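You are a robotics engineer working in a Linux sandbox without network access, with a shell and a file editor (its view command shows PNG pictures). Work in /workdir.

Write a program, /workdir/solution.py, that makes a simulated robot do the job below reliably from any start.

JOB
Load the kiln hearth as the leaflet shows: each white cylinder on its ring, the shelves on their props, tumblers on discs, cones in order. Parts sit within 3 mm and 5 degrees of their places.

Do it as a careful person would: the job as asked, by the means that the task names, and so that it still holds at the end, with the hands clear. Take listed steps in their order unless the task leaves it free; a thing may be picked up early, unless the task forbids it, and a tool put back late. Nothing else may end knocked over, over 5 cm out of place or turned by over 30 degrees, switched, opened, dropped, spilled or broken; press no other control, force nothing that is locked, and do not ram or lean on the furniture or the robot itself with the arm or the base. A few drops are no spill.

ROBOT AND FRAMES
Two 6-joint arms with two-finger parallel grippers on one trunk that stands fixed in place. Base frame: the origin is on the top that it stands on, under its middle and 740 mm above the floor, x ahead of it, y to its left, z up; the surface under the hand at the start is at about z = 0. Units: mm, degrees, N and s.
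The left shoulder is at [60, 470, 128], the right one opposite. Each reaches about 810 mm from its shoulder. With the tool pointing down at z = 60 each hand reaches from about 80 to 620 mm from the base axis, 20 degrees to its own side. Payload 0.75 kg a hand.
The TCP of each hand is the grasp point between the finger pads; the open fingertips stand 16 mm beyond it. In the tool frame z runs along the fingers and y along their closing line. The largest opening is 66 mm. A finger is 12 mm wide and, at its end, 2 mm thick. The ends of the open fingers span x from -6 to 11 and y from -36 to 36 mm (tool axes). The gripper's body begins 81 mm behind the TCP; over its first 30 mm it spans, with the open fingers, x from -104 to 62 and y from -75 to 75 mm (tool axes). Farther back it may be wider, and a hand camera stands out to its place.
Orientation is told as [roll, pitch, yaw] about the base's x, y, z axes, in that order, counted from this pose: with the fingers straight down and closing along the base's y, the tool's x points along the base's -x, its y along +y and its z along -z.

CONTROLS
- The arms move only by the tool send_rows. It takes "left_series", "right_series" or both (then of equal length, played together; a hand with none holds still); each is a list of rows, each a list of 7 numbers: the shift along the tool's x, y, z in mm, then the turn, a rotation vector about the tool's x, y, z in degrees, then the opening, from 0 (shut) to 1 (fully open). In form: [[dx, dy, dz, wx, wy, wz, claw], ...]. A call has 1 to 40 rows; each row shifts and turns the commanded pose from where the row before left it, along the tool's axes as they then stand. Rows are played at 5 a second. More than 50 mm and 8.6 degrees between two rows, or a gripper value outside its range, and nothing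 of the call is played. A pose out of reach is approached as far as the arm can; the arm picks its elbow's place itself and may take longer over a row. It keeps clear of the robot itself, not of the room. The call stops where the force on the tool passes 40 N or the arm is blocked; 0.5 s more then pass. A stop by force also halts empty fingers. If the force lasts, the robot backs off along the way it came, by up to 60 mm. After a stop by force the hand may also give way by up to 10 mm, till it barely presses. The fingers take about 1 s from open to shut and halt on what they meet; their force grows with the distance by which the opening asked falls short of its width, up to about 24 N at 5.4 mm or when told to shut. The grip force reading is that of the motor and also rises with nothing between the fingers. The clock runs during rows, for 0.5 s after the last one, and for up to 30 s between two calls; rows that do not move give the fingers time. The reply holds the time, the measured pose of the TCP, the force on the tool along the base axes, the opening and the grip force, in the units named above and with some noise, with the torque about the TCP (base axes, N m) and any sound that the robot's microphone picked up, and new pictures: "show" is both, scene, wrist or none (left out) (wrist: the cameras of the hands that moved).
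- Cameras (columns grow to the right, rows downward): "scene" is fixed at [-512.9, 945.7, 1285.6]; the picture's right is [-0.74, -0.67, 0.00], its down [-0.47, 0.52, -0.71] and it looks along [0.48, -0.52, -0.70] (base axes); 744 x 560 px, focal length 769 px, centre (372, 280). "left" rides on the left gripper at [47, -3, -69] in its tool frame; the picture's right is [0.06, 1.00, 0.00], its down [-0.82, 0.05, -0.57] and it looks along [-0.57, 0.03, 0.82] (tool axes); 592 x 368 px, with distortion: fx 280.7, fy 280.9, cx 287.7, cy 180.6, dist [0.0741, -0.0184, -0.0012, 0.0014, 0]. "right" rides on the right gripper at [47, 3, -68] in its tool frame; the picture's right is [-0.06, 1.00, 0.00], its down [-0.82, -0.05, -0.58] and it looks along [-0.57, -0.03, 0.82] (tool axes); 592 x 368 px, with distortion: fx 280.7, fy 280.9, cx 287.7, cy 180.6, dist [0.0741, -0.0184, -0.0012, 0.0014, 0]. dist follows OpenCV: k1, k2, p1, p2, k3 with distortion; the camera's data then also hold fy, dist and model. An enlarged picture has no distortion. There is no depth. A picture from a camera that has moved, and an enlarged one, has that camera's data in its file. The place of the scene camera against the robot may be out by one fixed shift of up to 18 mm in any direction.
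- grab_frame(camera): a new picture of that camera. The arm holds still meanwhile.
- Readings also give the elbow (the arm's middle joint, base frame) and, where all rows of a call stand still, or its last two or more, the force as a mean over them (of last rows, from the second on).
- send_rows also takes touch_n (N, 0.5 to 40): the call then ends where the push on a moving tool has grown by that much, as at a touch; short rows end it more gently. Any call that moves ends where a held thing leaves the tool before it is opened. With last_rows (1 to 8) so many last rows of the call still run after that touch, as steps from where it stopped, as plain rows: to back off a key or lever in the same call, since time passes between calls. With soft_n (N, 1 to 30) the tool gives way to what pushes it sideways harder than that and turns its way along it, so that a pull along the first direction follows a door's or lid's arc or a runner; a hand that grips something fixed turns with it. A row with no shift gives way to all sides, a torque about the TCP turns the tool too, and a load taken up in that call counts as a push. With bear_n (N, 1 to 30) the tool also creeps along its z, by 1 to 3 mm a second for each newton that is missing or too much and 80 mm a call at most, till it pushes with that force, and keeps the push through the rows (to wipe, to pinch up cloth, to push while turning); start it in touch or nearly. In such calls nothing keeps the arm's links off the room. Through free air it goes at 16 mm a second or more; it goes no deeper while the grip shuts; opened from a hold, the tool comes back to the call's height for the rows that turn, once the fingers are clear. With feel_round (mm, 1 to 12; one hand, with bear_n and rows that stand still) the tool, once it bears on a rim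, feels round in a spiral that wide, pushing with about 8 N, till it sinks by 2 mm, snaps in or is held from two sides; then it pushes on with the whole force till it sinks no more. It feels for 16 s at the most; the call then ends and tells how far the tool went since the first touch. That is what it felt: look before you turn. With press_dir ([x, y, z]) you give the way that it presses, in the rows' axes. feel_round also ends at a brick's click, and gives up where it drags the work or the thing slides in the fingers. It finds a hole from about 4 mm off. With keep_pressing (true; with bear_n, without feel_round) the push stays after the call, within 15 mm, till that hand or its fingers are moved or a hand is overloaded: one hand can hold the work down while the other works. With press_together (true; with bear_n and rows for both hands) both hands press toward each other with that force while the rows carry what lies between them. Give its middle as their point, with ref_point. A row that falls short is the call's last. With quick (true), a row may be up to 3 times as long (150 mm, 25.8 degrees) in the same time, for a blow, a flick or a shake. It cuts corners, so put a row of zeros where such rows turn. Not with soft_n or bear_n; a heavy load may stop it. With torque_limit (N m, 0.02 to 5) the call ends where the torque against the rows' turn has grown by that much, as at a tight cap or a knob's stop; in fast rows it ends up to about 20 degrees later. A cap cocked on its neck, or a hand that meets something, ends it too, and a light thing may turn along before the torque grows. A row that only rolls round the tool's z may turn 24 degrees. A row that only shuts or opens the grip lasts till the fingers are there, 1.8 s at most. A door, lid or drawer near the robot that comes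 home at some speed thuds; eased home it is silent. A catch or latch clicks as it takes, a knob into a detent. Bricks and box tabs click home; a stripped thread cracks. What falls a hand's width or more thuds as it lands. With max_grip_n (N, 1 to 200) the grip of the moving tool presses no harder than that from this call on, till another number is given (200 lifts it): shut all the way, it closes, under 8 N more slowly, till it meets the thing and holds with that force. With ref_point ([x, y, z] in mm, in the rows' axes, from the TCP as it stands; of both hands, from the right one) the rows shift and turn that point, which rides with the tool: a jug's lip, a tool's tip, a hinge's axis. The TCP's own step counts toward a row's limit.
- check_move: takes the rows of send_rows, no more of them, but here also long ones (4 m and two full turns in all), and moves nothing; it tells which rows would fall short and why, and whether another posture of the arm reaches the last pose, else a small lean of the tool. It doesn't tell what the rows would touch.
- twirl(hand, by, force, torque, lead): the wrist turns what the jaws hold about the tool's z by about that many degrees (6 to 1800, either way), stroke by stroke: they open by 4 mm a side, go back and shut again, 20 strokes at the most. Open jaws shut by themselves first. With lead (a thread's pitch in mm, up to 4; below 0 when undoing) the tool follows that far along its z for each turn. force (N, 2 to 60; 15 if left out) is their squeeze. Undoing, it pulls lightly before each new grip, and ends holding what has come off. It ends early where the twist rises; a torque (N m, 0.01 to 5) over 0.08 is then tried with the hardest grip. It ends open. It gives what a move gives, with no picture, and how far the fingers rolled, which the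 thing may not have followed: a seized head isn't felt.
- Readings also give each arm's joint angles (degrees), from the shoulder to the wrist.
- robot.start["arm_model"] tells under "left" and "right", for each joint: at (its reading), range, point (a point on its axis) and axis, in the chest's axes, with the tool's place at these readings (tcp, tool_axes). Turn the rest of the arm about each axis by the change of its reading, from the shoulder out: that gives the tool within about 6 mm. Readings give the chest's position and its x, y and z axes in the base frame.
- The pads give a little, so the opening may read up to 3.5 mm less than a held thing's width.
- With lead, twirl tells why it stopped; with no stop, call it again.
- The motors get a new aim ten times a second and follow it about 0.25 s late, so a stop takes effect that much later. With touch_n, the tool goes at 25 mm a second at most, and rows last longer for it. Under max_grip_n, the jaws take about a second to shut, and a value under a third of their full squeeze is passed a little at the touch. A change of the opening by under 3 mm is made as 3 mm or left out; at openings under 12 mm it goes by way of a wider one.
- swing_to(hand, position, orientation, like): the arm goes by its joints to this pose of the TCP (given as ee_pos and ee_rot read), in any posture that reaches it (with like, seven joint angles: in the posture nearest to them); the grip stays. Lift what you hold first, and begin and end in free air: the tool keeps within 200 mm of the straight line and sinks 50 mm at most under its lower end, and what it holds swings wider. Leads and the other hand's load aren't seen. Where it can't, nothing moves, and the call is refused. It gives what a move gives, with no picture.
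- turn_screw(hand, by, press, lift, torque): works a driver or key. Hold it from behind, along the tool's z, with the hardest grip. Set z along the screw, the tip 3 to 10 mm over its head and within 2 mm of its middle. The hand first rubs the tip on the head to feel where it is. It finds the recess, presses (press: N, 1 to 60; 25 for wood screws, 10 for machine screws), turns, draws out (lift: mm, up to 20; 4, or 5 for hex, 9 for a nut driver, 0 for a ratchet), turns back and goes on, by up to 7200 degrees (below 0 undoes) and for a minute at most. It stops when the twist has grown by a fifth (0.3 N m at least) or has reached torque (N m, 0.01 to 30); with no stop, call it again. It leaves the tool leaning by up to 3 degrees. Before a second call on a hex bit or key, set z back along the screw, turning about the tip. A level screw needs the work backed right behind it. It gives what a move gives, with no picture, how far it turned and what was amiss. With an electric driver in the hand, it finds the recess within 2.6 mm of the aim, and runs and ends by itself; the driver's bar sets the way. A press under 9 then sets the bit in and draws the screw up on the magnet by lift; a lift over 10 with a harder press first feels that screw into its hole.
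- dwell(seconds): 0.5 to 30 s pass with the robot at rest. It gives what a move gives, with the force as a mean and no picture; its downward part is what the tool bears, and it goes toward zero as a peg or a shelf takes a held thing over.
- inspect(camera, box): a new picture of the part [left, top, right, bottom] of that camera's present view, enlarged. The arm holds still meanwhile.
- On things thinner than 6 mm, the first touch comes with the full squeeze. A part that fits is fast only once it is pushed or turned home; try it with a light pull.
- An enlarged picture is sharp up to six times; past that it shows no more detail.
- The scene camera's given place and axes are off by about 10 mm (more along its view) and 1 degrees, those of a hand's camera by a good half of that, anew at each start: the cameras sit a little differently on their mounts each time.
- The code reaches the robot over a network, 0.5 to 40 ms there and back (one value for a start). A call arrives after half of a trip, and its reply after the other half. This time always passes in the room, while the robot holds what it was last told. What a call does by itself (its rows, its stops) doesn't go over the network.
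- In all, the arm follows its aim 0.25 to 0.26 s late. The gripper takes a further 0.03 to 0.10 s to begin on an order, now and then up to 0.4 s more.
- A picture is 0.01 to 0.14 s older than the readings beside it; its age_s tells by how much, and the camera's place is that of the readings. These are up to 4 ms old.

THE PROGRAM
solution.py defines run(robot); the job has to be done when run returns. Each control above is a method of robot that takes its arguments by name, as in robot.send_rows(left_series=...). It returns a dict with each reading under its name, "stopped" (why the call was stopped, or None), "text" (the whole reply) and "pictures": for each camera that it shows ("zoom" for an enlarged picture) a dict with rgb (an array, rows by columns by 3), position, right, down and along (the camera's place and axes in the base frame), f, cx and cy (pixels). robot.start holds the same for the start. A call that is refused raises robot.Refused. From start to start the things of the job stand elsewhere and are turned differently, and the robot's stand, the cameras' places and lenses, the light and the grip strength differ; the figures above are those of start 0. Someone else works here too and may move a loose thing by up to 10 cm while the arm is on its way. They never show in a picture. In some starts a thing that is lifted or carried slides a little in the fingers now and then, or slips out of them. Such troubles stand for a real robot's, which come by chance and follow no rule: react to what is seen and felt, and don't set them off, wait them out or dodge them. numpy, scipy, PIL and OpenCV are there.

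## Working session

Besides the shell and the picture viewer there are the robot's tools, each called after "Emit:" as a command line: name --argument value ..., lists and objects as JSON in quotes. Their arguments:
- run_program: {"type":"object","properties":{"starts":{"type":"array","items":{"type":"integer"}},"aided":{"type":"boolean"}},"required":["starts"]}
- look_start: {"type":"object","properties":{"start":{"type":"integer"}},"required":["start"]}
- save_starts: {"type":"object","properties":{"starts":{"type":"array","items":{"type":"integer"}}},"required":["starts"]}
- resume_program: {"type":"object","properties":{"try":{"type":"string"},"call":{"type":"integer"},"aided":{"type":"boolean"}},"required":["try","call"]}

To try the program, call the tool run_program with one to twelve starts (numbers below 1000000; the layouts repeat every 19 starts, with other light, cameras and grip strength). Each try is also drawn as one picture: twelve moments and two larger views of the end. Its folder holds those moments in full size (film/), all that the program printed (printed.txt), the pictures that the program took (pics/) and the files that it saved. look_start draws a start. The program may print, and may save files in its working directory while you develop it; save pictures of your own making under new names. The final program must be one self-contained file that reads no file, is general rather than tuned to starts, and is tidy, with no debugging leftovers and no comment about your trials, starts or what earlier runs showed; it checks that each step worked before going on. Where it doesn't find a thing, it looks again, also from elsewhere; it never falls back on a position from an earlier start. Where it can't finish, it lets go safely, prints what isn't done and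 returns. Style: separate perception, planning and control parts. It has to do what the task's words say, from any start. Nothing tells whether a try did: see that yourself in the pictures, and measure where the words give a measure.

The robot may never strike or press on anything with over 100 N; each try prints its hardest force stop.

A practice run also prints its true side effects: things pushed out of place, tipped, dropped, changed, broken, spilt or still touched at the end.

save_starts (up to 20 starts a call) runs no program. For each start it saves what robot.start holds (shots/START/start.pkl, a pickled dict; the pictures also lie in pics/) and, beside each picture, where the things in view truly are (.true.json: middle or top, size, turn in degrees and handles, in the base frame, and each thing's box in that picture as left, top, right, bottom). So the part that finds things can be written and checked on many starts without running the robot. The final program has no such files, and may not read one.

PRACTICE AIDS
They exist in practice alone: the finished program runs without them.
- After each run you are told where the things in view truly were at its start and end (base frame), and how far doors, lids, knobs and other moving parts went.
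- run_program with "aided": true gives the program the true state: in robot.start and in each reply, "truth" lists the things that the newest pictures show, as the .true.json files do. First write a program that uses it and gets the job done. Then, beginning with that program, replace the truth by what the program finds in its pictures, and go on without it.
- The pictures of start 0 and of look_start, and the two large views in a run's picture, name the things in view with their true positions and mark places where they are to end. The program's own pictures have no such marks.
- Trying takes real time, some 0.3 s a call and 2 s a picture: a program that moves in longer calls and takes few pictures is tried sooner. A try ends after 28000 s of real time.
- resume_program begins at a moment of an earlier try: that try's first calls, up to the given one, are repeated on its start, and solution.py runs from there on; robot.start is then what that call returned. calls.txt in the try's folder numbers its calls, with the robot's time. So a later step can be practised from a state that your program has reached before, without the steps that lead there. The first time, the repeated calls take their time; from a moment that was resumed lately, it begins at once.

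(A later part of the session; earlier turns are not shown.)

```bash
cd /workdir; cat src/c_vision.py
```

```text
# ======================================================================================================
# Perception: pictures and the fitting of models to their edges
# ======================================================================================================

FAINT_EDGE = 0.022     # change of colour per pixel, as a share of the brightness, at which an edge begins to count
TENSOR_UNIT = np.float32(2e-6)
EDGE_ERROR = 0.9       # pixels; generous, since the errors of neighbouring samples are alike


def camera_pose(picture):
    left, _, right = np.linalg.svd(np.column_stack([picture["right"], picture["down"], picture["along"]]))
    return make_pose(left @ right, picture["position"])


def sample(image, pixels):
    """The image's values at rows of pixels."""
    return cv2.remap(image, pixels.astype(np.float32), None, cv2.INTER_LINEAR, borderMode=cv2.BORDER_CONSTANT)


class View:
    """An undistorted picture with its camera's pose and the robot's own bodies that may block it."""

    def __init__(self, picture, pose, blockers=(), neutral=(0.0, 0.0)):
        self.rgb = np.asarray(picture["rgb"], np.uint8)
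        self.focal = float(picture["f"])
        self.centre = np.array([picture["cx"], picture["cy"]]) - 0.5
        self.size = np.array(self.rgb.shape[1::-1])
        self.pose = pose
        self.blockers = list(blockers)
        self.neutral = np.array(neutral)
        colour = cv2.GaussianBlur(self.rgb.astype(np.float32), (0, 0), 0.8)
        self.grey = cv2.cvtColor(colour, cv2.COLOR_RGB2GRAY).astype(np.uint8)
        level = 8 * (cv2.blur(self.grey.astype(np.float32), (7, 7)) + 40)[..., None]
        dx, dy = (cv2.Sobel(colour, cv2.CV_32F, *order) / level for order in ((1, 0), (0, 1)))
        tensor = cv2.GaussianBlur(np.dstack([dot(dx, dx), dot(dx, dy), dot(dy, dy)]), (0, 0), 0.8)
        largest = np.maximum(np.maximum(tensor[..., :1], tensor[..., 2:]) / TENSOR_UNIT / 32000, 1)
        self.tensor = np.round(tensor / TENSOR_UNIT / largest).astype(np.int16)
        self.blanked = np.zeros_like(self.grey)
        self.charts = {}

    @property
    def eye(self):
        return self.pose[:3, 3]

    def move(self, pose):
        """Correct a hand camera's pose; the fingers go along."""
        shift, self.pose = pose @ inverse(self.pose), pose
        self.blockers = [Body(body.shape, shift @ body.pose) for body in self.blockers]

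    @cached_property
    def clear(self):
        """A coarse map of the picture: 1 where the robot does not block it."""
        columns, rows = (np.linspace(0, size, size // 6, endpoint=False) + 3 for size in self.size)
        pixels = np.stack(np.meshgrid(columns, rows), -1)
        ground = self.on_level(pixels.reshape(-1, 2), 0.0)
        blocked = np.any([body.hides(ground, self.eye, 1.5) for body in self.blockers] + [ground[:, 0] > 1e4], axis=0)
        return (~blocked).reshape(pixels.shape[:2]).astype(np.float32)

    def project(self, points):
        """Pixels and depths of points."""
        local = (points - self.eye) @ self.pose[:3, :3]
        return self.focal * local[..., :2] / np.maximum(local[..., 2:], 1.0) + self.centre, local[..., 2]

    def rays(self, pixels):
        flat = (np.asarray(pixels, float) - self.centre) / self.focal
        return np.concatenate([flat, np.ones_like(flat[..., :1])], -1) @ self.pose[:3, :3].T

    def on_level(self, pixels, z):
        rays = self.rays(pixels)
        return self.eye + rays * ((z - self.eye[2]) / np.minimum(rays[..., 2:], -1e-3))

    def contains(self, points, border=3):
        pixels, depth = self.project(points)
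        return (depth > 20) & np.all((pixels > border) & (pixels < self.size - 1 - border), axis=-1)

    def open_to(self, points, others):
        """Like sees, but quick and rough for many points near the table."""
        seen = self.contains(points)
        cells = (self.project(points[seen])[0] / self.size * self.clear.shape[::-1]).astype(int)
        seen[seen] = self.clear[cells[:, 1], cells[:, 0]] > 0
        for body in others:
            seen[seen] = ~body.hides(points[seen], self.eye, 0.0)
        return seen

    def sees(self, points, others=(), margin=1.0):
        seen = self.contains(points)
        for body in [*self.blockers, *others]:
            if seen.any():
                seen[seen] = ~body.hides(points[seen] + 2.5 * margin * unit(self.eye - points[seen]), self.eye, margin)
        return seen

    def tints(self, points):
        """The colours at points in the picture, whatever their brightness and the camera's cast; NaN in glare."""
        columns, rows = np.round(self.project(points)[0]).astype(int).T
        rgb = sum(self.rgb[rows + i, columns + j].astype(np.float32) for i in (-1, 1) for j in (-1, 1))
        logs = np.log(rgb / 4 + 8)
        return np.where(rgb[:, 1:2] > 4 * 232, np.nan, logs[:, [0, 2]] - logs[:, [1]] - self.neutral)

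    def edge_normals(self, points, tangents):
        """Pixels of edge points, the edges' normals in the picture, and the pixels moved per mm of shift."""
        pixels, depth = self.project(points)
        step = unit(self.project(points + 0.1 * tangents)[0] - pixels)
        normals = step[..., ::-1] * [1, -1]
        inward = -dot(normals, pixels - self.centre)[..., None] / self.focal
        gain = np.concatenate([normals, inward], -1) * (self.focal / np.maximum(depth, 1.0))[..., None]
        return pixels, normals, gain @ self.pose[:3, :3].T

    def edge_strength(self, pixels, normals):
        """How strongly the colour changes along the normals (and not across them) at rows of pixels."""
        nx, ny = normals[:, :1], normals[:, 1:]
        xx, xy, yy = np.moveaxis(sample(self.tensor, pixels) * TENSOR_UNIT, -1, 0)
        across = nx * nx * xx + 2 * nx * ny * xy + ny * ny * yy
        return np.sqrt(np.maximum(4 * across - 3 * (xx + yy), 0))


@dataclass
class Edges:
    """Edge samples in the base frame."""
    points: np.ndarray
    tangents: np.ndarray
    bright: np.ndarray
    splits: np.ndarray
    weights: np.ndarray


def visible_edges(view, bodies, others=(), shift=np.eye(4)):
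    """The edge samples of the bodies, moved by the shift, that the view shows; those seen end on count less."""
    moved = [Body(body.shape, shift @ body.pose) for body in bodies]
    found = []
    for body in moved:
        eye = transform(inverse(body.pose), view.eye)
        points, *directions, weights = body.shape.edges_seen_from(eye)
        weights = weights * np.minimum(1.6 * np.linalg.norm(cross(directions[0], unit(eye - points)), axis=1), 1)
        keep = (weights > 0) & view.contains(transform(body.pose, points))
        if len(body.shape.solids) > 1 and keep.any():
            lifted = points[keep] + 0.5 * unit(eye - points[keep])
            keep[keep] = ~np.any([solid.blocks(lifted, eye, -0.8) for solid in body.shape.solids], axis=0)
        if keep.any():
            keep[keep] = view.sees(transform(body.pose, points[keep]), [*others, *(b for b in moved if b is not body)])
        found.append([transform(body.pose, points[keep]), *(d[keep] @ body.pose[:3, :3].T for d in directions),
                      weights[keep]])
    return Edges(*(np.concatenate(column) for column in zip(*found)))


def blank_edges(view, bodies, others):
    """Blank the edges of known bodies in a view, lest they be taken for those of a part in front of them."""
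    for body in bodies:
        edges = visible_edges(view, [body], [other for other in [*bodies, *others] if other is not body])
        if len(edges.points):
            ends = edges.points[:, None] + edges.tangents[:, None] * [[-0.55], [0.55]] * body.shape.spacing
            pixels, depth = view.project(ends)
            width = int(max(4.0, (0.8 + edges.splits.any()) * view.focal / depth.mean()))
            cv2.polylines(view.blanked, list(np.round(8 * pixels).astype(np.int32)), False, 1, width, shift=3)


def match_edges(view, edges, shift, reach):
    """For each sample: the pixels to the likeliest edge within the reach (mm), how sure that is, and its weight."""
    points, rotation = transform(shift, edges.points), shift[:3, :3]
    pixels, normals, gain = view.edge_normals(points, edges.tangents @ rotation.T)
    spread = np.clip(0.5 * reach * np.linalg.norm(gain, axis=1), 1.0, 30.0)[:, None]
    span = int(2 * spread.max()) + 2
    offsets = np.arange(-span, span + 1.0)
    rows = pixels[:, None] + offsets[:, None] * normals[:, None]
    splits = dot(gain, edges.splits @ rotation.T)[:, None]
    if splits.any():
        pair = sum(view.edge_strength(rows + side * (splits * normals)[:, None], normals) for side in (1, -1))
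        strength = pair / (1 + np.exp(-0.5 * splits ** 2))
    else:
        strength = view.edge_strength(rows, normals)
    brighter = np.sign(dot(gain, edges.bright @ rotation.T))[:, None]
    before, middle, after = strength[:, :-2], strength[:, 1:-1], strength[:, 2:]
    peaks = (middle > before) & (middle >= after) & (np.abs(offsets[1:-1]) < 2 * spread + 1)
    grey = sample(view.grey, rows).astype(float)
    free = sample(view.blanked, rows) == 0
    peaks &= (brighter * (grey[:, 2:] - grey[:, :-2]) >= 0) & free[:, 1:-1]
    rating = peaks * middle ** 0.7 * np.exp(-0.5 * (offsets[1:-1] / spread) ** 2)
    best = np.arange(len(points)), rating.argmax(1)
    curve = np.minimum(before[best] - 2 * middle[best] + after[best], -1e-9)
    distance = offsets[1:-1][best[1]] + np.clip(0.5 * (before[best] - after[best]) / curve, -0.5, 0.5)
    sure = peaks[best] * middle[best] ** 2 / (middle[best] ** 2 + FAINT_EDGE ** 2)
    return points, gain, distance, sure, spread[:, 0], edges.weights * free[:, span]


@dataclass
class Fit:
    """The motion that brings models onto the pictures, and how well the pictures bear it out."""
    shift: np.ndarray
    pivot: np.ndarray
    information: np.ndarray
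    evidence: float   # the weight of the edge samples that were found in the pictures
    expected: float   # the weight of those that should show

    @property
    def support(self):
        return self.evidence / max(self.expected, 1e-6)

    @property
    def merit(self):
        """The evidence for the models, less that against them."""
        return self.evidence - 0.35 * self.expected


def register(views, bodies, pivot, spread, reach, others=(), start=np.eye(4), play=0.2):
    """Find the rigid motion of the bodies that best lays their edges on those in the views.

    The spread says how far the motion may be expected to go: six standard deviations or their covariance.
    The play says by how many mm the views and the models may disagree.
    """
    spread = np.asarray(spread, float)
    prior = np.diag(spread ** -2.0) if spread.ndim == 1 else np.linalg.inv(spread)
    twist = twist_between(np.eye(4), start, pivot)
    reaches = [reach * 0.6 ** i for i in range(12) if reach * 0.6 ** i > 3 * play] + [3 * play, 2.5 * play]
    for stage, reach in enumerate(reaches):
        shift = motion(twist, pivot)
        if stage in (0, len(reaches) // 2):
            seen = [(view, visible_edges(view, bodies, others, shift)) for view in views]
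            seen, seen_at = [(view, edges) for view, edges in seen if len(edges.points)], inverse(shift)
        if not seen:
            return Fit(start, pivot, np.zeros((6, 6)), 0.0, 0.0)
        matches = [match_edges(view, edges, shift @ seen_at, reach) for view, edges in seen]
        points, gain, distance, sure, width, weights = (np.concatenate(column) for column in zip(*matches))
        jacobian = np.hstack([gain, np.radians(cross(points - pivot - twist[:3], gain))])
        noise = np.maximum(EDGE_ERROR, play * np.linalg.norm(gain, axis=1))
        step = np.zeros(6)
        for narrowing in (1.5, 0.8, 0.6, 0.5):
            miss = (distance - jacobian @ step) / np.maximum(narrowing * width, 0.7)
            trust = weights * sure / (1 + miss ** 2) ** 2 / noise ** 2
            information = jacobian.T @ (jacobian * trust[:, None])
            step = np.linalg.solve(information + prior, jacobian.T @ (trust * distance) - prior @ twist)
        twist = np.concatenate([twist[:3] + step[:3], turn_vector(turn(step[3:]) @ turn(twist[3:]))])
    agree = weights * sure * np.exp(-0.5 * ((distance - jacobian @ step) / (1.2 * noise)) ** 2)
    return Fit(motion(twist, pivot), pivot, information, agree.sum(), weights.sum())


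DIRECTIONS = 12


def edge_chart(view, cell):
    """Per edge direction and cell of pixels: how far the picture speaks for (+) or against (-) an edge there."""
    if "powers" not in view.charts:
        angles = np.arange(DIRECTIONS) * np.pi / DIRECTIONS
        mixes = np.column_stack([8 * np.cos(angles) ** 2 - 7, 8 * np.sin(2 * angles), 8 * np.sin(angles) ** 2 - 7])
        view.charts["powers"] = [cv2.transform(view.tensor, mix[None]) for mix in mixes]
    if cell not in view.charts:
        layers = []
        for power in view.charts["powers"]:
            power = cv2.dilate(power, np.ones((cell, cell), np.uint8), anchor=(0, 0))[::cell, ::cell]
            power = np.maximum(power, 0) * TENSOR_UNIT
            layer = power / (power + FAINT_EDGE ** 2)
            layer = np.maximum(layer, 0.6 * cv2.dilate(layer, np.ones((3, 3), np.uint8)))
            layers.append(layer - 0.6 * cv2.blur(layer, (11, 11)) - 0.2)
        chart = np.array(layers)
        chart *= 100 * cv2.resize(view.clear, chart.shape[:0:-1], interpolation=cv2.INTER_AREA)
        view.charts[cell] = np.pad(np.round(chart).astype(np.int8), ((0, 0), (1, 1), (1, 1)))
    return view.charts[cell]


def rate_poses(view, shape, poses, offsets, step):
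    """The evidence in one view for the shape at each pose (rows) moved by each offset (columns)."""
    rotations, positions = poses[:, :3, :3], poses[:, :3, 3]
    depth = view.project(positions.mean(0))[1]
    if depth < 40:
        return np.zeros((len(poses), len(offsets)))
    cell = int(np.clip(round(step * view.focal / depth), 2, 24))
    chart = edge_chart(view, cell)
    eyes = np.einsum("kji,kj->ki", rotations, view.eye - positions)
    points, tangents, _, _, weights = shape.edges_seen_from(eyes)
    strongest = np.argsort(-weights, axis=1, kind="stable")[:, :int((weights > 0).sum(1).max())]
    weights = np.take_along_axis(weights, strongest, 1).astype(np.float32)
    points = np.take_along_axis(points, strongest[..., None], 1) @ rotations.transpose(0, 2, 1) + positions[:, None]
    normals = view.edge_normals(points, tangents[strongest] @ rotations.transpose(0, 2, 1))[1]
    layer = np.round(np.arctan2(normals[..., 1], normals[..., 0]) / np.pi * DIRECTIONS).astype(np.int32) % DIRECTIONS
    local = ((points - view.eye) @ view.pose[:3, :3]).astype(np.float32)
    moves = (offsets @ view.pose[:3, :3]).astype(np.float32)
    origin = ((view.centre + 0.5) / cell + 1).astype(np.float32)
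    _, height, width = chart.shape
    ratings = np.empty((len(poses), len(offsets)))
    batch = max(1, 100000 // (len(offsets) * local.shape[1]))
    for first in range(0, len(poses), batch):
        rows = slice(first, first + batch)
        x, y, z = (local[rows, None, :, i] + moves[:, i, None] for i in range(3))
        scale = np.float32(view.focal / cell) / np.maximum(z, 10)
        column = np.clip(x * scale + origin[0], 0, width - 1).astype(np.int32)
        row = np.clip(y * scale + origin[1], 0, height - 1).astype(np.int32)
        found = chart.ravel()[(layer[rows, None] * height + row) * width + column]
        ratings[rows] = (found.astype(np.float32) @ weights[rows, :, None])[..., 0] / 100
    return ratings
```

```bash
cd /workdir; cat src/d2_finder.py
```

```text
# ======================================================================================================
# Perception: finding the fixtures and the parts
# ======================================================================================================

WORKTOP = (np.array([340.0, 0.0]), 390.0, 760.0)   # the middle and the half sizes of the area to search
GRID = 3.0
WARM = unit([1.0, -1.0])   # how the light from the boards tints what lies in the shade
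SEARCH_ORDER = [[SHELF, DISC, GREEN, BLUE, *CONES, TILE], [WIDE, MEDIUM, NARROW, PROP], [PLAQUE]]


def balance_colours(views):
    """Take the commonest colour on the table, in the views of one camera, as its neutral grey."""
    grid = level_grid(*WORKTOP, 12)
    tints = np.vstack([view.tints(grid[view.sees(grid)]) + view.neutral for view in views])
    tints = tints[np.isfinite(tints[:, 0])]
    neutral = np.median(tints, 0)
    for width in (0.15, 0.08, 0.05, 0.05):
        neutral = np.average(tints, 0, np.exp(-(np.linalg.norm(tints - neutral, axis=1) / width) ** 4) + 1e-9)
    for view in views:
        view.neutral = neutral
    return neutral


def likeness(tints, kind):
    """How well colours match a kind's, from 0 to 1; the light may make it paler, and the shade warmer."""
    miss, spread = tints - kind.tint, 0.08 + kind.mottle
    miss = miss - np.clip(miss @ WARM, 0, 0.1 * kind.vivid)[:, None] * WARM
    paler = miss @ unit(kind.tint)
    square = (dot(miss, miss) - paler ** 2) / spread ** 2 + (paler / (spread + 0.25 * np.linalg.norm(kind.tint))) ** 2
    return np.nan_to_num(np.exp(-0.5 * square), nan=0.1 if kind.vivid else 0.7)


def colour_match(views, thing, others):
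    """How well the pictures show the part's colour where it is supposed to be, and, if it is vivid, round about."""
    solid = thing.shape.solids[-1]
    points = transform(thing.pose, solid.centre + 0.7 * (solid.surface[::3] - solid.centre))
    within, round_about = [], []
    for view in views:
        within += list(likeness(view.tints(points[view.sees(points, others)]), thing.kind))
        if thing.kind.vivid:
            halo = (points[::2, None] + polygon(12, 4) @ view.pose[:3, :2].T).reshape(-1, 3)
            halo = halo[view.contains(halo) & ~thing.hides(2 * halo - view.eye, view.eye, 3.0)]
            round_about += list(likeness(view.tints(halo), thing.kind))
    return np.mean(within or 0.0), np.mean(round_about or 0.0)


def showing(views, body, others=(), most=8):
    """The views that show the body best."""
    points = transform(body.pose, body.shape.thinned(24).samples[:, :3])
    near = [view for view in views if view.contains(points).any()]
    worth = np.array([view.sees(points, others).mean() * (view.focal / np.linalg.norm(view.eye - body.position)) ** 0.5
                      for view in near])
    return [near[index] for index in np.argsort(-worth)[:most] if worth[index] > 0]


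class Scan:
    """A shape's turns, tried at a patch of places in some views, and the evidence for each."""

    def __init__(self, shape, poses, places, step, views, coverage=1.0):
        middle = places.mean(0)
        self.shape, self.step, self.views, self.weights = shape, step, views, (coverage + 0.7) ** -0.8
        self.poses, self.offsets = shifted(poses, middle), places - middle
        self.ratings = np.zeros((len(poses), len(places)))


def run_scans(views, scans):
    for view in views:
        for scan in scans:
            if view in scan.views:
                scan.ratings += scan.weights * rate_poses(view, scan.shape, scan.poses, scan.offsets, scan.step)
        for cell in [cell for cell in view.charts if cell == "powers" or cell < 4]:
            del view.charts[cell]


def patches(places, size):
    """The places' indices, grouped by their level and by squares of the size."""
    keys = np.floor(places / [size, size, 1]) @ [1, 1e3, 1e6]
    return [np.flatnonzero(keys == key) for key in np.unique(keys)]


def best_poses(scans, count, apart):
    """The best rated poses of the scans that lie apart from each other."""
    if not scans:
        return []
    poses = np.concatenate([shifted(scan.poses[scan.ratings.argmax(0)], scan.offsets) for scan in scans])
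    ratings = np.concatenate([scan.ratings.max(0) for scan in scans])
    return [poses[column] for _, column in best_ratings(ratings[None], poses[:, :3, 3], count, apart)]


def find_fixtures(views, wanted, hearth):
    """The level poses of large things, each given as its shape and the middle of the area where it may be."""
    poses = np.array([flat_pose(0, 0, 0, yaw) for yaw in np.arange(-12, 13, 3)])
    scans = []
    for shape, middle in wanted:
        grid, thin = level_grid(middle, 140, 220, 8.0), shape.thinned(180)
        near = showing(views, Body(shape, flat_pose(*middle)), most=24)
        scans.append([Scan(thin, poses, grid[patch], 8.0, near) for patch in patches(grid, 150)])
    run_scans(views, sum(scans, []))
    found = []
    for (shape, _), own in zip(wanted, scans):
        trials = [Body(shape, pose) for pose in best_poses(own, 4, 14)]
        fits = [register(showing(views, body, most=20), [body], body.position, (15, 15, 1, 0.2, 0.2, 3), 9, [hearth],
                         play=0.7) for body in trials]
        fit, body = max(zip(fits, trials), key=lambda pair: pair[0].merit)
        pose = fit.shift @ body.pose
        found.append((Body(shape, flat_pose(*pose[:2, 3], 0, yaw_of(pose))), fit))
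    return found


def resting_places(grid, supports):
    """The points of a level grid, raised to the top of what lies there; both levels near an edge."""
    places, covered = [], np.zeros(len(grid), bool)
    tops = [(transform(body.pose, solid.corners)[:, 2].max(), body, solid) for body in supports
            for solid in body.shape.solids if np.ptp(solid.corners, axis=0)[:2].min() > 28]
    for top, body, solid in sorted(tops, key=lambda entry: -entry[0]):
        inside = transform(inverse(body.pose), grid)
        inside[:, 2] = solid.centre[2]
        planes = solid.planes[np.abs(solid.planes[:, 2]) < 0.5]
        depth = (inside @ planes[:, :3].T + planes[:, 3]).max(1)
        places.append(grid[~covered & (depth < 5)] + Z * round(top))
        covered |= depth < -5
    return np.vstack([*places, grid[~covered]])


def busy(views, places):
    """Which places have edges near them in most views, unlike the bare table."""
    votes, seen = np.zeros(len(places)), np.zeros(len(places))
    for view in views:
        inside = np.flatnonzero(view.contains(places))
        if len(inside):
            pixels, depth = view.project(places[inside])
            edged = ((view.tensor[::2, ::2, 0] + view.tensor[::2, ::2, 2] * 1.0) * TENSOR_UNIT > FAINT_EDGE ** 2)
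            free = cv2.distanceTransform((~edged).astype(np.uint8), cv2.DIST_L2, 3)
            columns, rows = (pixels / 2).astype(int).T
            votes[inside] += 2 * free[rows, columns] * depth / view.focal < 30
            seen[inside] += 1
    return votes > 0.6 * seen


def rest_scans(views, kind, down, places, sights):
    """Scans for a kind lying with one direction down, at those places where its colour shows."""
    rest = kind.resting(down, 0, 0, 0, 0)
    extent = np.ptp(transform(rest, kind.shape.corners), axis=0)
    step = 2 * GRID if np.sort(extent)[1] > 40 else GRID
    stride = min(20, np.degrees(3 * step / extent[:2].max()))
    poses = np.array([kind.resting(down, 0, 0, 0, yaw) for yaw in kind.yaws(down, stride)])
    keep = np.all(np.round(places[:, :2] / GRID) % round(step / GRID) == 0, axis=1)
    places, sights = places[keep], sights[:, keep]
    if kind is SHELF and down is kind.rests[0]:
        racked = places[:, 2] == BOARD_TOP
        places, sights = places[racked] + Z * (SLAT_TOP - BOARD_TOP), sights[:, racked]
    votes, seen = np.zeros(len(places)), np.zeros(len(places))
    for view, sight in zip(views, sights):
        inside = np.flatnonzero(sight)
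        inside = inside[view.contains(places[inside] + rest[:3, 3])]
        votes[inside] += likeness(view.tints(places[inside] + rest[:3, 3]), kind) > 0.2
        seen[inside] += 1
    likely = votes > 0.3 * seen
    places, sights, thin = places[likely], sights[:, likely], kind.shape.thinned(100)
    scans = []
    for patch in patches(places, 100):
        if kind is SHELF:
            near = showing(views, Body(thin, shifted(rest, places[patch].mean(0))))
            scans.append(Scan(thin, poses, places[patch], step, near))
            continue
        shares = sights[:, patch].mean(1)
        chosen = [index for index in np.argsort(-shares) if shares[index] > 0.15]
        chosen = chosen[:np.searchsorted(np.cumsum(shares[chosen]), 4.5) + 1]
        scans.append(Scan(thin, poses, places[patch], step, [views[index] for index in chosen],
                          sights[chosen][:, patch].sum(0)))
    return scans


@dataclass
class Candidate:
    part: Part
    fit: Fit
    likeness: float   # of the colour within its outline
    blending: float   # the same round about it: high among the folds of a cloth of its colour

    @property
    def colour(self):
        return self.likeness - self.blending

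    @property
    def credible(self):
        return self.fit.support > 0.45 and self.colour > 0.35 and self.fit.evidence > 25

    @property
    def plain(self):
        return self.credible and self.fit.support > 0.66


def examine(views, thing, others, reach=6.0, play=0.6):
    """Fit a part to the views: as it would lie on a level, or leaning if that fits clearly better."""
    views = showing(views, thing, others)

    def fit_from(start, sink, lean):
        return register(views, [thing], thing.position, (8, 8, sink, lean, lean, 12), reach, others, start, play)

    fit = fit_from(np.eye(4), 1.5, 0.8)
    if fit.support > 0.17 and thing.kind is not SHELF:
        leaning = fit_from(fit.shift, 5, 10)
        if leaning.merit > fit.merit + 0.05 * fit.evidence:
            level = motion(twist_between(np.eye(4), leaning.shift, thing.position) * [1, 1, 0, 0, 0, 1], thing.position)
            fit = max(fit, fit_from(level, 1.5, 0.8), key=lambda f: f.merit)
            fit = leaning if leaning.merit > fit.merit + 0.05 * fit.evidence else fit
    found = part(thing.kind, fit.shift @ thing.pose)
    return Candidate(found, fit, *colour_match(views, found, others))


def overlap(a, b, depth=4.0):
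    """Whether two bodies reach into each other, or a part has sunk into a fixture."""
    if not isinstance(b, Part):
        return b.distance(a.position[None])[0] < -2 or b.distance(a.corners).min() < -8
    if np.linalg.norm(a.position - b.position) > a.shape.bounds[1] + b.shape.bounds[1] + 20:
        return False
    if {a.kind, b.kind} - {*CONES} == {PLAQUE} and abs(a.position[2] - b.position[2]) > 22:   # a cone in its socket
        return False
    inner = [np.vstack([transform(body.pose, s.centre + (s.surface - s.centre) * share)
                        for s in body.shape.solids for share in (1.0, 0.5, 0.0)]) for body in (a, b)]
    thin = min(np.ptp(s.corners, axis=0).min() for body in (a, b) for s in body.shape.solids)
    return min(a.distance(inner[1]).min(), b.distance(inner[0]).min()) < -min(depth, 0.4 * thin)


def blends_in(views, thing, others):
    within, round_about = colour_match(showing(views, thing, others), thing, others)
    return round_about > max(0.2, 0.45 * within)


def ranked_candidates(views, kind, scans, count, others):
    """Examine a kind's best rated poses till so many are plainly there or the tries are used up."""
    candidates = []
    for pose in best_poses(scans, 100, 12):
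        plain = [candidate.part for candidate in candidates if candidate.plain]
        if len(plain) >= count or len(candidates) >= 2 * count + 3:
            break
        guess, known = part(kind, pose), [*others, *plain]
        if not any(overlap(guess, body, 9.0) for body in plain) and not blends_in(views, guess, known):
            first = examine(views, guess, known)
            rivals = [examine(views, twin, known, reach) for twin in twins(first.part, known) for reach in (3.0, 6.0)
                      if first.fit.support > 0.35]
            candidates.append(max([first, *rivals], key=lambda candidate: candidate.fit.merit))
    return candidates


def best_explanation(views, candidates, missing, others):
    """The credible candidates that explain the most without reaching into each other."""
    chosen = []
    for candidate in sorted(candidates, key=lambda c: -c.fit.merit * c.colour):
        kind, known = candidate.part.kind, [*others, *(c.part for c in chosen)]
        if candidate.fit.support > 0.3 and sum(c.part.kind is kind for c in chosen) < missing[kind]:
            if not any(overlap(candidate.part, body) for body in known):
                if not candidate.plain:
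                    candidate = examine(views, candidate.part, known, 3.0)
                if candidate.credible:
                    chosen.append(candidate)
    return chosen


def find_parts(views, missing, hints, grid, supports, others):
    """Look for the missing parts (a count for each kind) among the other bodies: as hinted, and over a grid of places.

    What is plainly seen in its usual way of lying is accepted first, which narrows the search for the rest.
    """
    places = resting_places(grid, supports)
    places = places[np.min([body.distance(places + 4 * Z) for body in others if body not in supports], axis=0) > 0]
    places = places[busy(views, places + 10 * Z)]
    tall = [body for body in others if body.shape is LEAFLET]
    sights = np.array([view.open_to(places + 20 * Z, tall) for view in views])
    found, doubtful, lacking = [], [examine(views, hint, others) for hint in hints], dict(missing)
    for rank, group in itertools.product(range(max(len(kind.rests) for kind in missing)), SEARCH_ORDER):
        kinds = [kind for kind in group if lacking.get(kind) and rank < len(kind.rests)]
        if kinds:
            known = [*others, *(candidate.part for candidate in found)]
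            free = np.all([c.part.distance(places + 4 * Z) > 3 for c in found] + [places[:, 2] >= 0], axis=0)
            scans = {kind: rest_scans(views, kind, kind.rests[rank], places[free], sights[:, free]) for kind in kinds}
            run_scans(views, sum(scans.values(), []))
            fresh = [c for kind in kinds for c in ranked_candidates(views, kind, scans[kind], lacking[kind], known)]
            chosen = best_explanation(views, doubtful + fresh, lacking, known)
            doubtful = [candidate for candidate in chosen if not candidate.plain]
            for candidate in chosen:
                if candidate.plain:
                    found.append(candidate)
                    lacking[candidate.part.kind] -= 1
    return found + doubtful


def find_clutter(views, known, table):
    """Bodies for whatever else lies on the table: the space that is coloured, not grey, in every view of it."""
    step, levels = 10.0, (12, 28, 44, 60, 76)
    grid = level_grid(*WORKTOP, step)
    grid = grid[table.distance(grid - 20 * Z) < -9]
    points = np.vstack([grid + Z * level for level in levels])
    points = points[np.min([body.distance(points) for body in known], axis=0) > 10]
    votes, seen = np.zeros(len(points)), np.zeros(len(points))
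    for view in views:
        explained = np.zeros(view.size[::-1], np.uint8)
        for corners in (transform(body.pose, solid.corners) for body in known for solid in body.shape.solids):
            pixels, depth = view.project(corners)
            if depth.min() > 10:
                cv2.fillConvexPoly(explained, cv2.convexHull(pixels.astype(np.int32)), 1)
        explained = cv2.dilate(explained, np.ones((9, 9), np.uint8))
        inside = np.flatnonzero(view.open_to(points, ()))
        pixels = view.project(points[inside])[0]
        on_table = table.distance(view.on_level(pixels, -20)) < 0
        coloured = np.linalg.norm(np.nan_to_num(view.tints(points[inside])), axis=1) > 0.3
        counts = ~explained[tuple(pixels.astype(int).T[::-1])].astype(bool) & (on_table | ~coloured)
        votes[inside] += coloured & counts
        seen[inside] += counts
    points = points[(votes >= 2) & (votes > 0.85 * seen)]
    if len(points) < 2:
        return []
    groups = fcluster(linkage(points), 1.7 * step, "distance")
    cell = block((-step, -step, -16), (step, step, 12)).corners
    heaps = [points[groups == group] for group in np.unique(groups)]
    return [Body(solids_shape(Solid((heap[:, None] + cell).reshape(-1, 3))), np.eye(4))
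            for heap in heaps if len(heap) >= 12 and heap[:, 2].min() <= levels[1]]
```

```bash
cd /workdir; cat src/g1_cell.py src/g2_survey.py
```

```text
# ======================================================================================================
# Control: both arms among the things on the table
# ======================================================================================================

class Cell:
    def __init__(self, robot):
        self.world = World()
        self.arms = [Arm(robot, hand) for hand in SIDES]
        self.cameras = {arm: WristCamera(robot, arm, self.arms) for arm in self.arms}
        self.scene = SceneCamera(robot, self.arms)

    def partner(self, arm):
        return self.arms[arm is self.arms[0]]

    def obstacles(self, arm, *without):
        return [GROUND, *self.world.bodies(*without), *self.partner(arm).bodies()]

    def go(self, arm, goal, held=None):
        """Take an arm, and the part that it holds, round everything known to a posture."""
        load = held and Body(held.shape, inverse(arm.tool) @ held.pose)
        opening = max(arm.opening, arm.asked_opening)
        if np.isnan(goal).any():
            raise Trouble(f"the {arm.hand} arm can't reach that far")
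        route = plan_route(arm.model, arm.joints, goal, opening, self.obstacles(arm, held), load)
        if route is None:
            raise Trouble(f"the {arm.hand} arm has no free way")
        try:
            arm.follow(route, 28.0 if held else 42.0)
        finally:
            if held:
                held.pose = arm.tool @ load.pose

    def park(self, arm, watched=None):
        """Fold an arm away, if it can be, so that the scene camera sees the most of the hearth or of some points."""
        middle = WORKTOP[0] if self.world.hearth is None else self.world.hearth.position[:2]
        watched = watched or [level_grid(middle, 130, 170, 25) + height * Z for height in (40, 200)]
        posture = parking_posture(arm.model, self.obstacles(arm), self.scene.pose[:3, 3], watched)
        for _ in range(2):
            if travel(arm.joints, posture) > 8:
                with contextlib.suppress(Trouble):
                    self.go(arm, posture)

    def make_way(self, arm):
        if travel(self.partner(arm).joints, PARKS).min() > 8:
            self.park(self.partner(arm))

    def post_watch(self, arm, thing, goal):
        """Bring the idle hand round to watch a held part come down to its goal; returns the camera that can do so."""
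        watcher, landed = self.partner(arm), part(thing.kind, goal)
        joints = arm.model.joints(goal @ inverse(thing.pose) @ arm.tool)
        obstacles = self.obstacles(watcher, thing) + arm_bodies(arm.model.frames(joints), WIDEST)
        eye = arm.model.camera(joints)[:3, 3]
        for posture in watching_postures(watcher.model, watcher.joints, landed, eye, obstacles)[:12:4]:
            with contextlib.suppress(Trouble):
                watcher.asked_opening = WIDEST
                self.go(watcher, posture)
                return self.cameras[watcher]
        self.make_way(arm)
        return self.scene


# ======================================================================================================
# Control: moving the cameras to calibrate them and to find the things
# ======================================================================================================

SURVEY_ROUNDS = [[(200, 480), (200, 250), (350, 340), (500, 250), (520, 480)],
                 [(330, 600), (90, 330), (130, 100), (370, 60), (350, 350), (620, 330), (620, 600)],
                 [(180, 560), (60, 220), (240, 150), (260, 400), (440, 200), (450, 450), (650, 450)]]


class Surveyor:
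    def __init__(self, cell):
        self.cell, self.world = cell, cell.world
        self.random, self.searches = np.random.default_rng(0), 0

    def sight_from_scene(self):
        """Find the hearth with the scene camera; while the arms hide it, they are parked in other ways."""
        cell = self.cell
        for posture in [None, *PARKS]:
            for arm in cell.arms:
                with contextlib.suppress(Trouble):
                    cell.park(arm) if posture is None else cell.go(arm, posture)
            pose, support = find_hearth(cell.scene.tiles(1)[0])
            hearth = Body(HEARTH, pose)
            sighting = support > 0.3 and sight_hearth(cell.scene.view(hearth.corners, 1.3), hearth)
            if sighting:
                return flat_pose(*pose[:2, 3], 0, yaw_of(pose)), sighting
        raise Trouble("the hearth was not found")

    def sight_from_arm(self, arm, sightings):
        """Look at the hearth from many postures, and refine the arms' models with each look."""
        cell, hearth, seen = self.cell, self.world.hearth, sightings[arm]
        for count in (10, 6, 6):
            target = hearth.position + Z * HEARTH_TOP
            for posture in calibration_postures(arm.model, target, arm.joints, cell.obstacles(arm), count, self.random):
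                with contextlib.suppress(Trouble):
                    cell.go(arm, posture)
                sighting = sight_hearth(cell.cameras[arm].view(hearth.corners, 1.1 if len(seen) > 2 else 1.7), hearth)
                if sighting:
                    sighting.joints = arm.joints
                    seen.append(sighting)
                    models, hearth.pose = calibrate([a.model for a in sightings], list(sightings.values()), hearth.pose)
                    for each, model in zip(sightings, models):
                        each.model = model
            log(arm.hand, "sightings", len(seen), np.array([np.linalg.norm(twist_between(arm.model.camera(s.joints), hearth.pose @ s.camera, hearth.position)[:3]) for s in seen]))  # dev
            if len(seen) >= 8:
                return cell.park(arm)
        raise Trouble(f"the {arm.hand} hand's camera does not see the hearth")

    def calibrate(self):
        """Calibrate the arms and the cameras on the hearth; anew if the hearth was moved meanwhile."""
        cell = self.cell
        for arm in cell.arms:
            arm.anchor()
        pose, sighting = self.sight_from_scene()
        for _ in range(3):
            self.world.hearth, before = Body(HEARTH, pose), sighting
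            sightings = {arm: [] for arm in cell.arms}
            with contextlib.suppress(Trouble):
                for arm in cell.arms:
                    self.sight_from_arm(arm, sightings)
            pose, sighting = self.sight_from_scene()
            moved = twist_between(inverse(before.camera), inverse(sighting.camera))
            log("hearth in scene moved", moved)  # dev
            stayed = np.linalg.norm(moved[:2]) < 2 and np.linalg.norm(moved[3:]) < 1
            if stayed and min(map(len, sightings.values())) >= 8:
                cell.scene.pose = place_scene_camera(cell.scene, sighting, self.world.hearth)
                return
        raise Trouble("the cameras could not be calibrated")

    def look_from_above(self, arm, target, distance, shuffle, slants=(10, 25, 35)):
        """Views of a spot from a near posture; or, with some shuffle (degrees), from one that is less near."""
        cell = self.cell
        postures = viewpoints(arm.model, target, (distance,), slants)
        ways = travel(arm.joints, postures) + self.random.uniform(0, shuffle, len(postures))
        postures = postures[np.argsort(ways)[:80]]
        postures = postures[arm_clearance(arm.model, postures, WIDEST, cell.obstacles(arm)) >= 40]
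        cell.make_way(arm)
        for posture in postures[:20:7]:
            with contextlib.suppress(Trouble):
                arm.asked_opening = WIDEST
                cell.go(arm, posture)
                return cell.cameras[arm].tiles(2)
        return []

    def scene_views(self, centres, half):
        """Views of squares round some centres; of those that a parked arm hides, also with that arm swung aside."""
        cell = self.cell
        squares = [np.vstack([level_grid(centre, half, half, half / 4) + z * Z for z in (0, 70)]) for centre in centres]
        views = [cell.scene.view(square, 1.0) for square in squares]
        for arm in cell.arms:
            unseen = [square[hidden(arm.model, arm.joints, square, cell.scene.pose[:3, 3])] for square in squares]
            again = [square for square, points in zip(squares, unseen) if len(points) > 0.2 * len(square)]
            if again:
                cell.park(arm, [np.vstack(unseen)])
                views += [cell.scene.view(square, 1.0) for square in again]
                cell.park(arm)
        return views

    def survey_views(self, spots, shuffle):
        """For each camera, views of the whole worktop."""
        cell, views = self.cell, {}
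        for arm in cell.arms:
            targets = at_height(np.multiply(spots, [1, arm.side]), 20)
            views[cell.cameras[arm]] = [view for target in targets
                                        for view in self.look_from_above(arm, target, 380, shuffle)]
            cell.park(arm)
        views[cell.scene] = self.scene_views(itertools.product((140, 370, 600), np.arange(-2, 3) * 250), 120)
        return views

    def find_missing(self, views, grid):
        """Add the missing parts that the views show to the world; returns those that are not plainly seen."""
        world = self.world
        known = world.bodies(*world.clutter)
        found = find_parts(views, world.missing, world.hints, grid, world.supports, known) if world.missing else []
        for c in found: log(f"  found {c.part.kind.name} {c.part.position} tilt {angle_between(c.part.pose[:3, 2], Z):.0f} sup {c.fit.support:.2f} col {c.colour:.2f}")  # dev
        for candidate in found:
            candidate.part.pose = seated(candidate.part)
            world.add(candidate.part)
        return [candidate.part for candidate in found if not candidate.plain]

    def survey(self):
        """Find the table, the fixtures, the parts and whatever else lies about."""
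        world, by_camera = self.world, self.survey_views(SURVEY_ROUNDS[0], 0)
        for camera, views in by_camera.items():
            camera.neutral = balance_colours(views)
        views = sum(by_camera.values(), [])
        offsets = [(BOARDS[1], 280 * Y), (BOARDS[-1], -280 * Y), (LEAFLET, 160 * X), (TABLETOP, -20 * X)]
        wanted = [(shape, world.hearth.position + offset) for shape, offset in offsets]
        found = find_fixtures(views, wanted, world.hearth)
        log("fixtures", *[f"{b.position[:2]} {yaw_of(b.pose):.1f} {f.support:.2f};" for b, f in found], "hearth", world.hearth.position)  # dev
        *world.boards, leaflet, world.table = [body for body, _ in found]
        world.fixtures = [leaflet]
        doubtful = self.find_missing(views, level_grid(*WORKTOP, GRID))
        world.clutter = find_clutter(views, world.bodies(), world.table)
        world.fixtures.append(Body(WALLS, world.table.pose))
        for thing in doubtful:
            world.forget(thing)

    def search(self, near):
        """Look for the missing parts round a spot, from two sides; and everywhere, if they aren't plainly there."""
        cell, world = self.cell, self.world
        arm = min(cell.arms, key=lambda each: np.linalg.norm(each.tool[:3, 3] - near))
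        target = near * [1, 1, 0] + 30 * Z
        views = [view for shuffle in (0, 150) for view in self.look_from_above(arm, target, 340, shuffle)]
        cell.park(arm)
        views += self.scene_views(rectangle(160, 160, *near[:2]), 90)
        doubtful = self.find_missing(views, level_grid(near[:2], 170, 170, GRID))
        for thing in doubtful:
            world.forget(thing)
        self.search_everywhere(1)
        for thing in doubtful:
            if thing.kind in world.missing:
                world.add(thing)
        self.search_everywhere(1)

    def search_everywhere(self, rounds):
        """While parts are missing, look over the whole worktop again, each time from elsewhere."""
        for _ in range(rounds):
            if self.world.missing:
                self.searches += 1
                spots, shuffle = SURVEY_ROUNDS[self.searches % len(SURVEY_ROUNDS)], 60 * (self.searches // 2)
                self.find_missing(sum(self.survey_views(spots, shuffle).values(), []), level_grid(*WORKTOP, GRID))

    def views_of_load(self, shuffle):
        """Slanting views from both hands, lined up with the load and then, more truly, with its footing alone."""
        world, views = self.world, []
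        middle = np.mean([body.position for body in world.load], axis=0)
        for arm in self.cell.arms:
            own = self.look_from_above(arm, middle, 300, shuffle, (40, 50))
            for bodies, spread, reach in ((world.load, 3.0, 5.0), (world.footing, 1.5, 1.8)):
                line_up(own, bodies, middle, np.repeat([spread, spread / 3], 3), reach, world.bodies(*bodies))
            views += own
            self.cell.park(arm)
        return views

    def follow_hearth(self):
        """Find the hearth anew; its load has gone along with it."""
        world, cell = self.world, self.cell
        for arm in cell.arms:
            cell.park(arm)
        pose, _ = find_hearth(cell.scene.tiles(1)[0])
        shift = flat_pose(*pose[:2, 3], 0, yaw_of(pose)) @ inverse(world.hearth.pose)
        views, pivot = [cell.scene.view(transform(shift, world.hearth.corners), 1.6)], world.hearth.position
        fits = [register(views, world.load, pivot, (150, 150, 0.1, 0.02, 0.02, 30), reach, start=start)
                for start, reach in ((shift, 4.0), (np.eye(4), 4.0), (np.eye(4), 20.0))]
        shift = max(fits, key=lambda fit: fit.merit).shift
        for body in world.load:
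            body.pose = shift @ body.pose

    def review(self, limits):
        """Look the load over. A part that two looks show to be gone or beyond its limit no longer counts as loaded."""
        world, faults = self.world, dict(self.world.loaded)
        for shuffle in (0, 120):
            if faults:
                views = self.views_of_load(shuffle)
                snap("review", views, world.load)  # dev
                errors = {slot: measure_loaded(views, world, slot) for slot in PLAN if slot in faults}
                faults = {slot: error for slot, error in errors.items() if error > limits[slot]}
        for slot, error in faults.items():
            log("FAULT", slot.name, f"{error:.2f}")  # dev
            (world.unload if error < np.inf else world.forget)(world.loaded[slot])
        if np.inf in faults.values():
            self.search(world.hearth.position)
```

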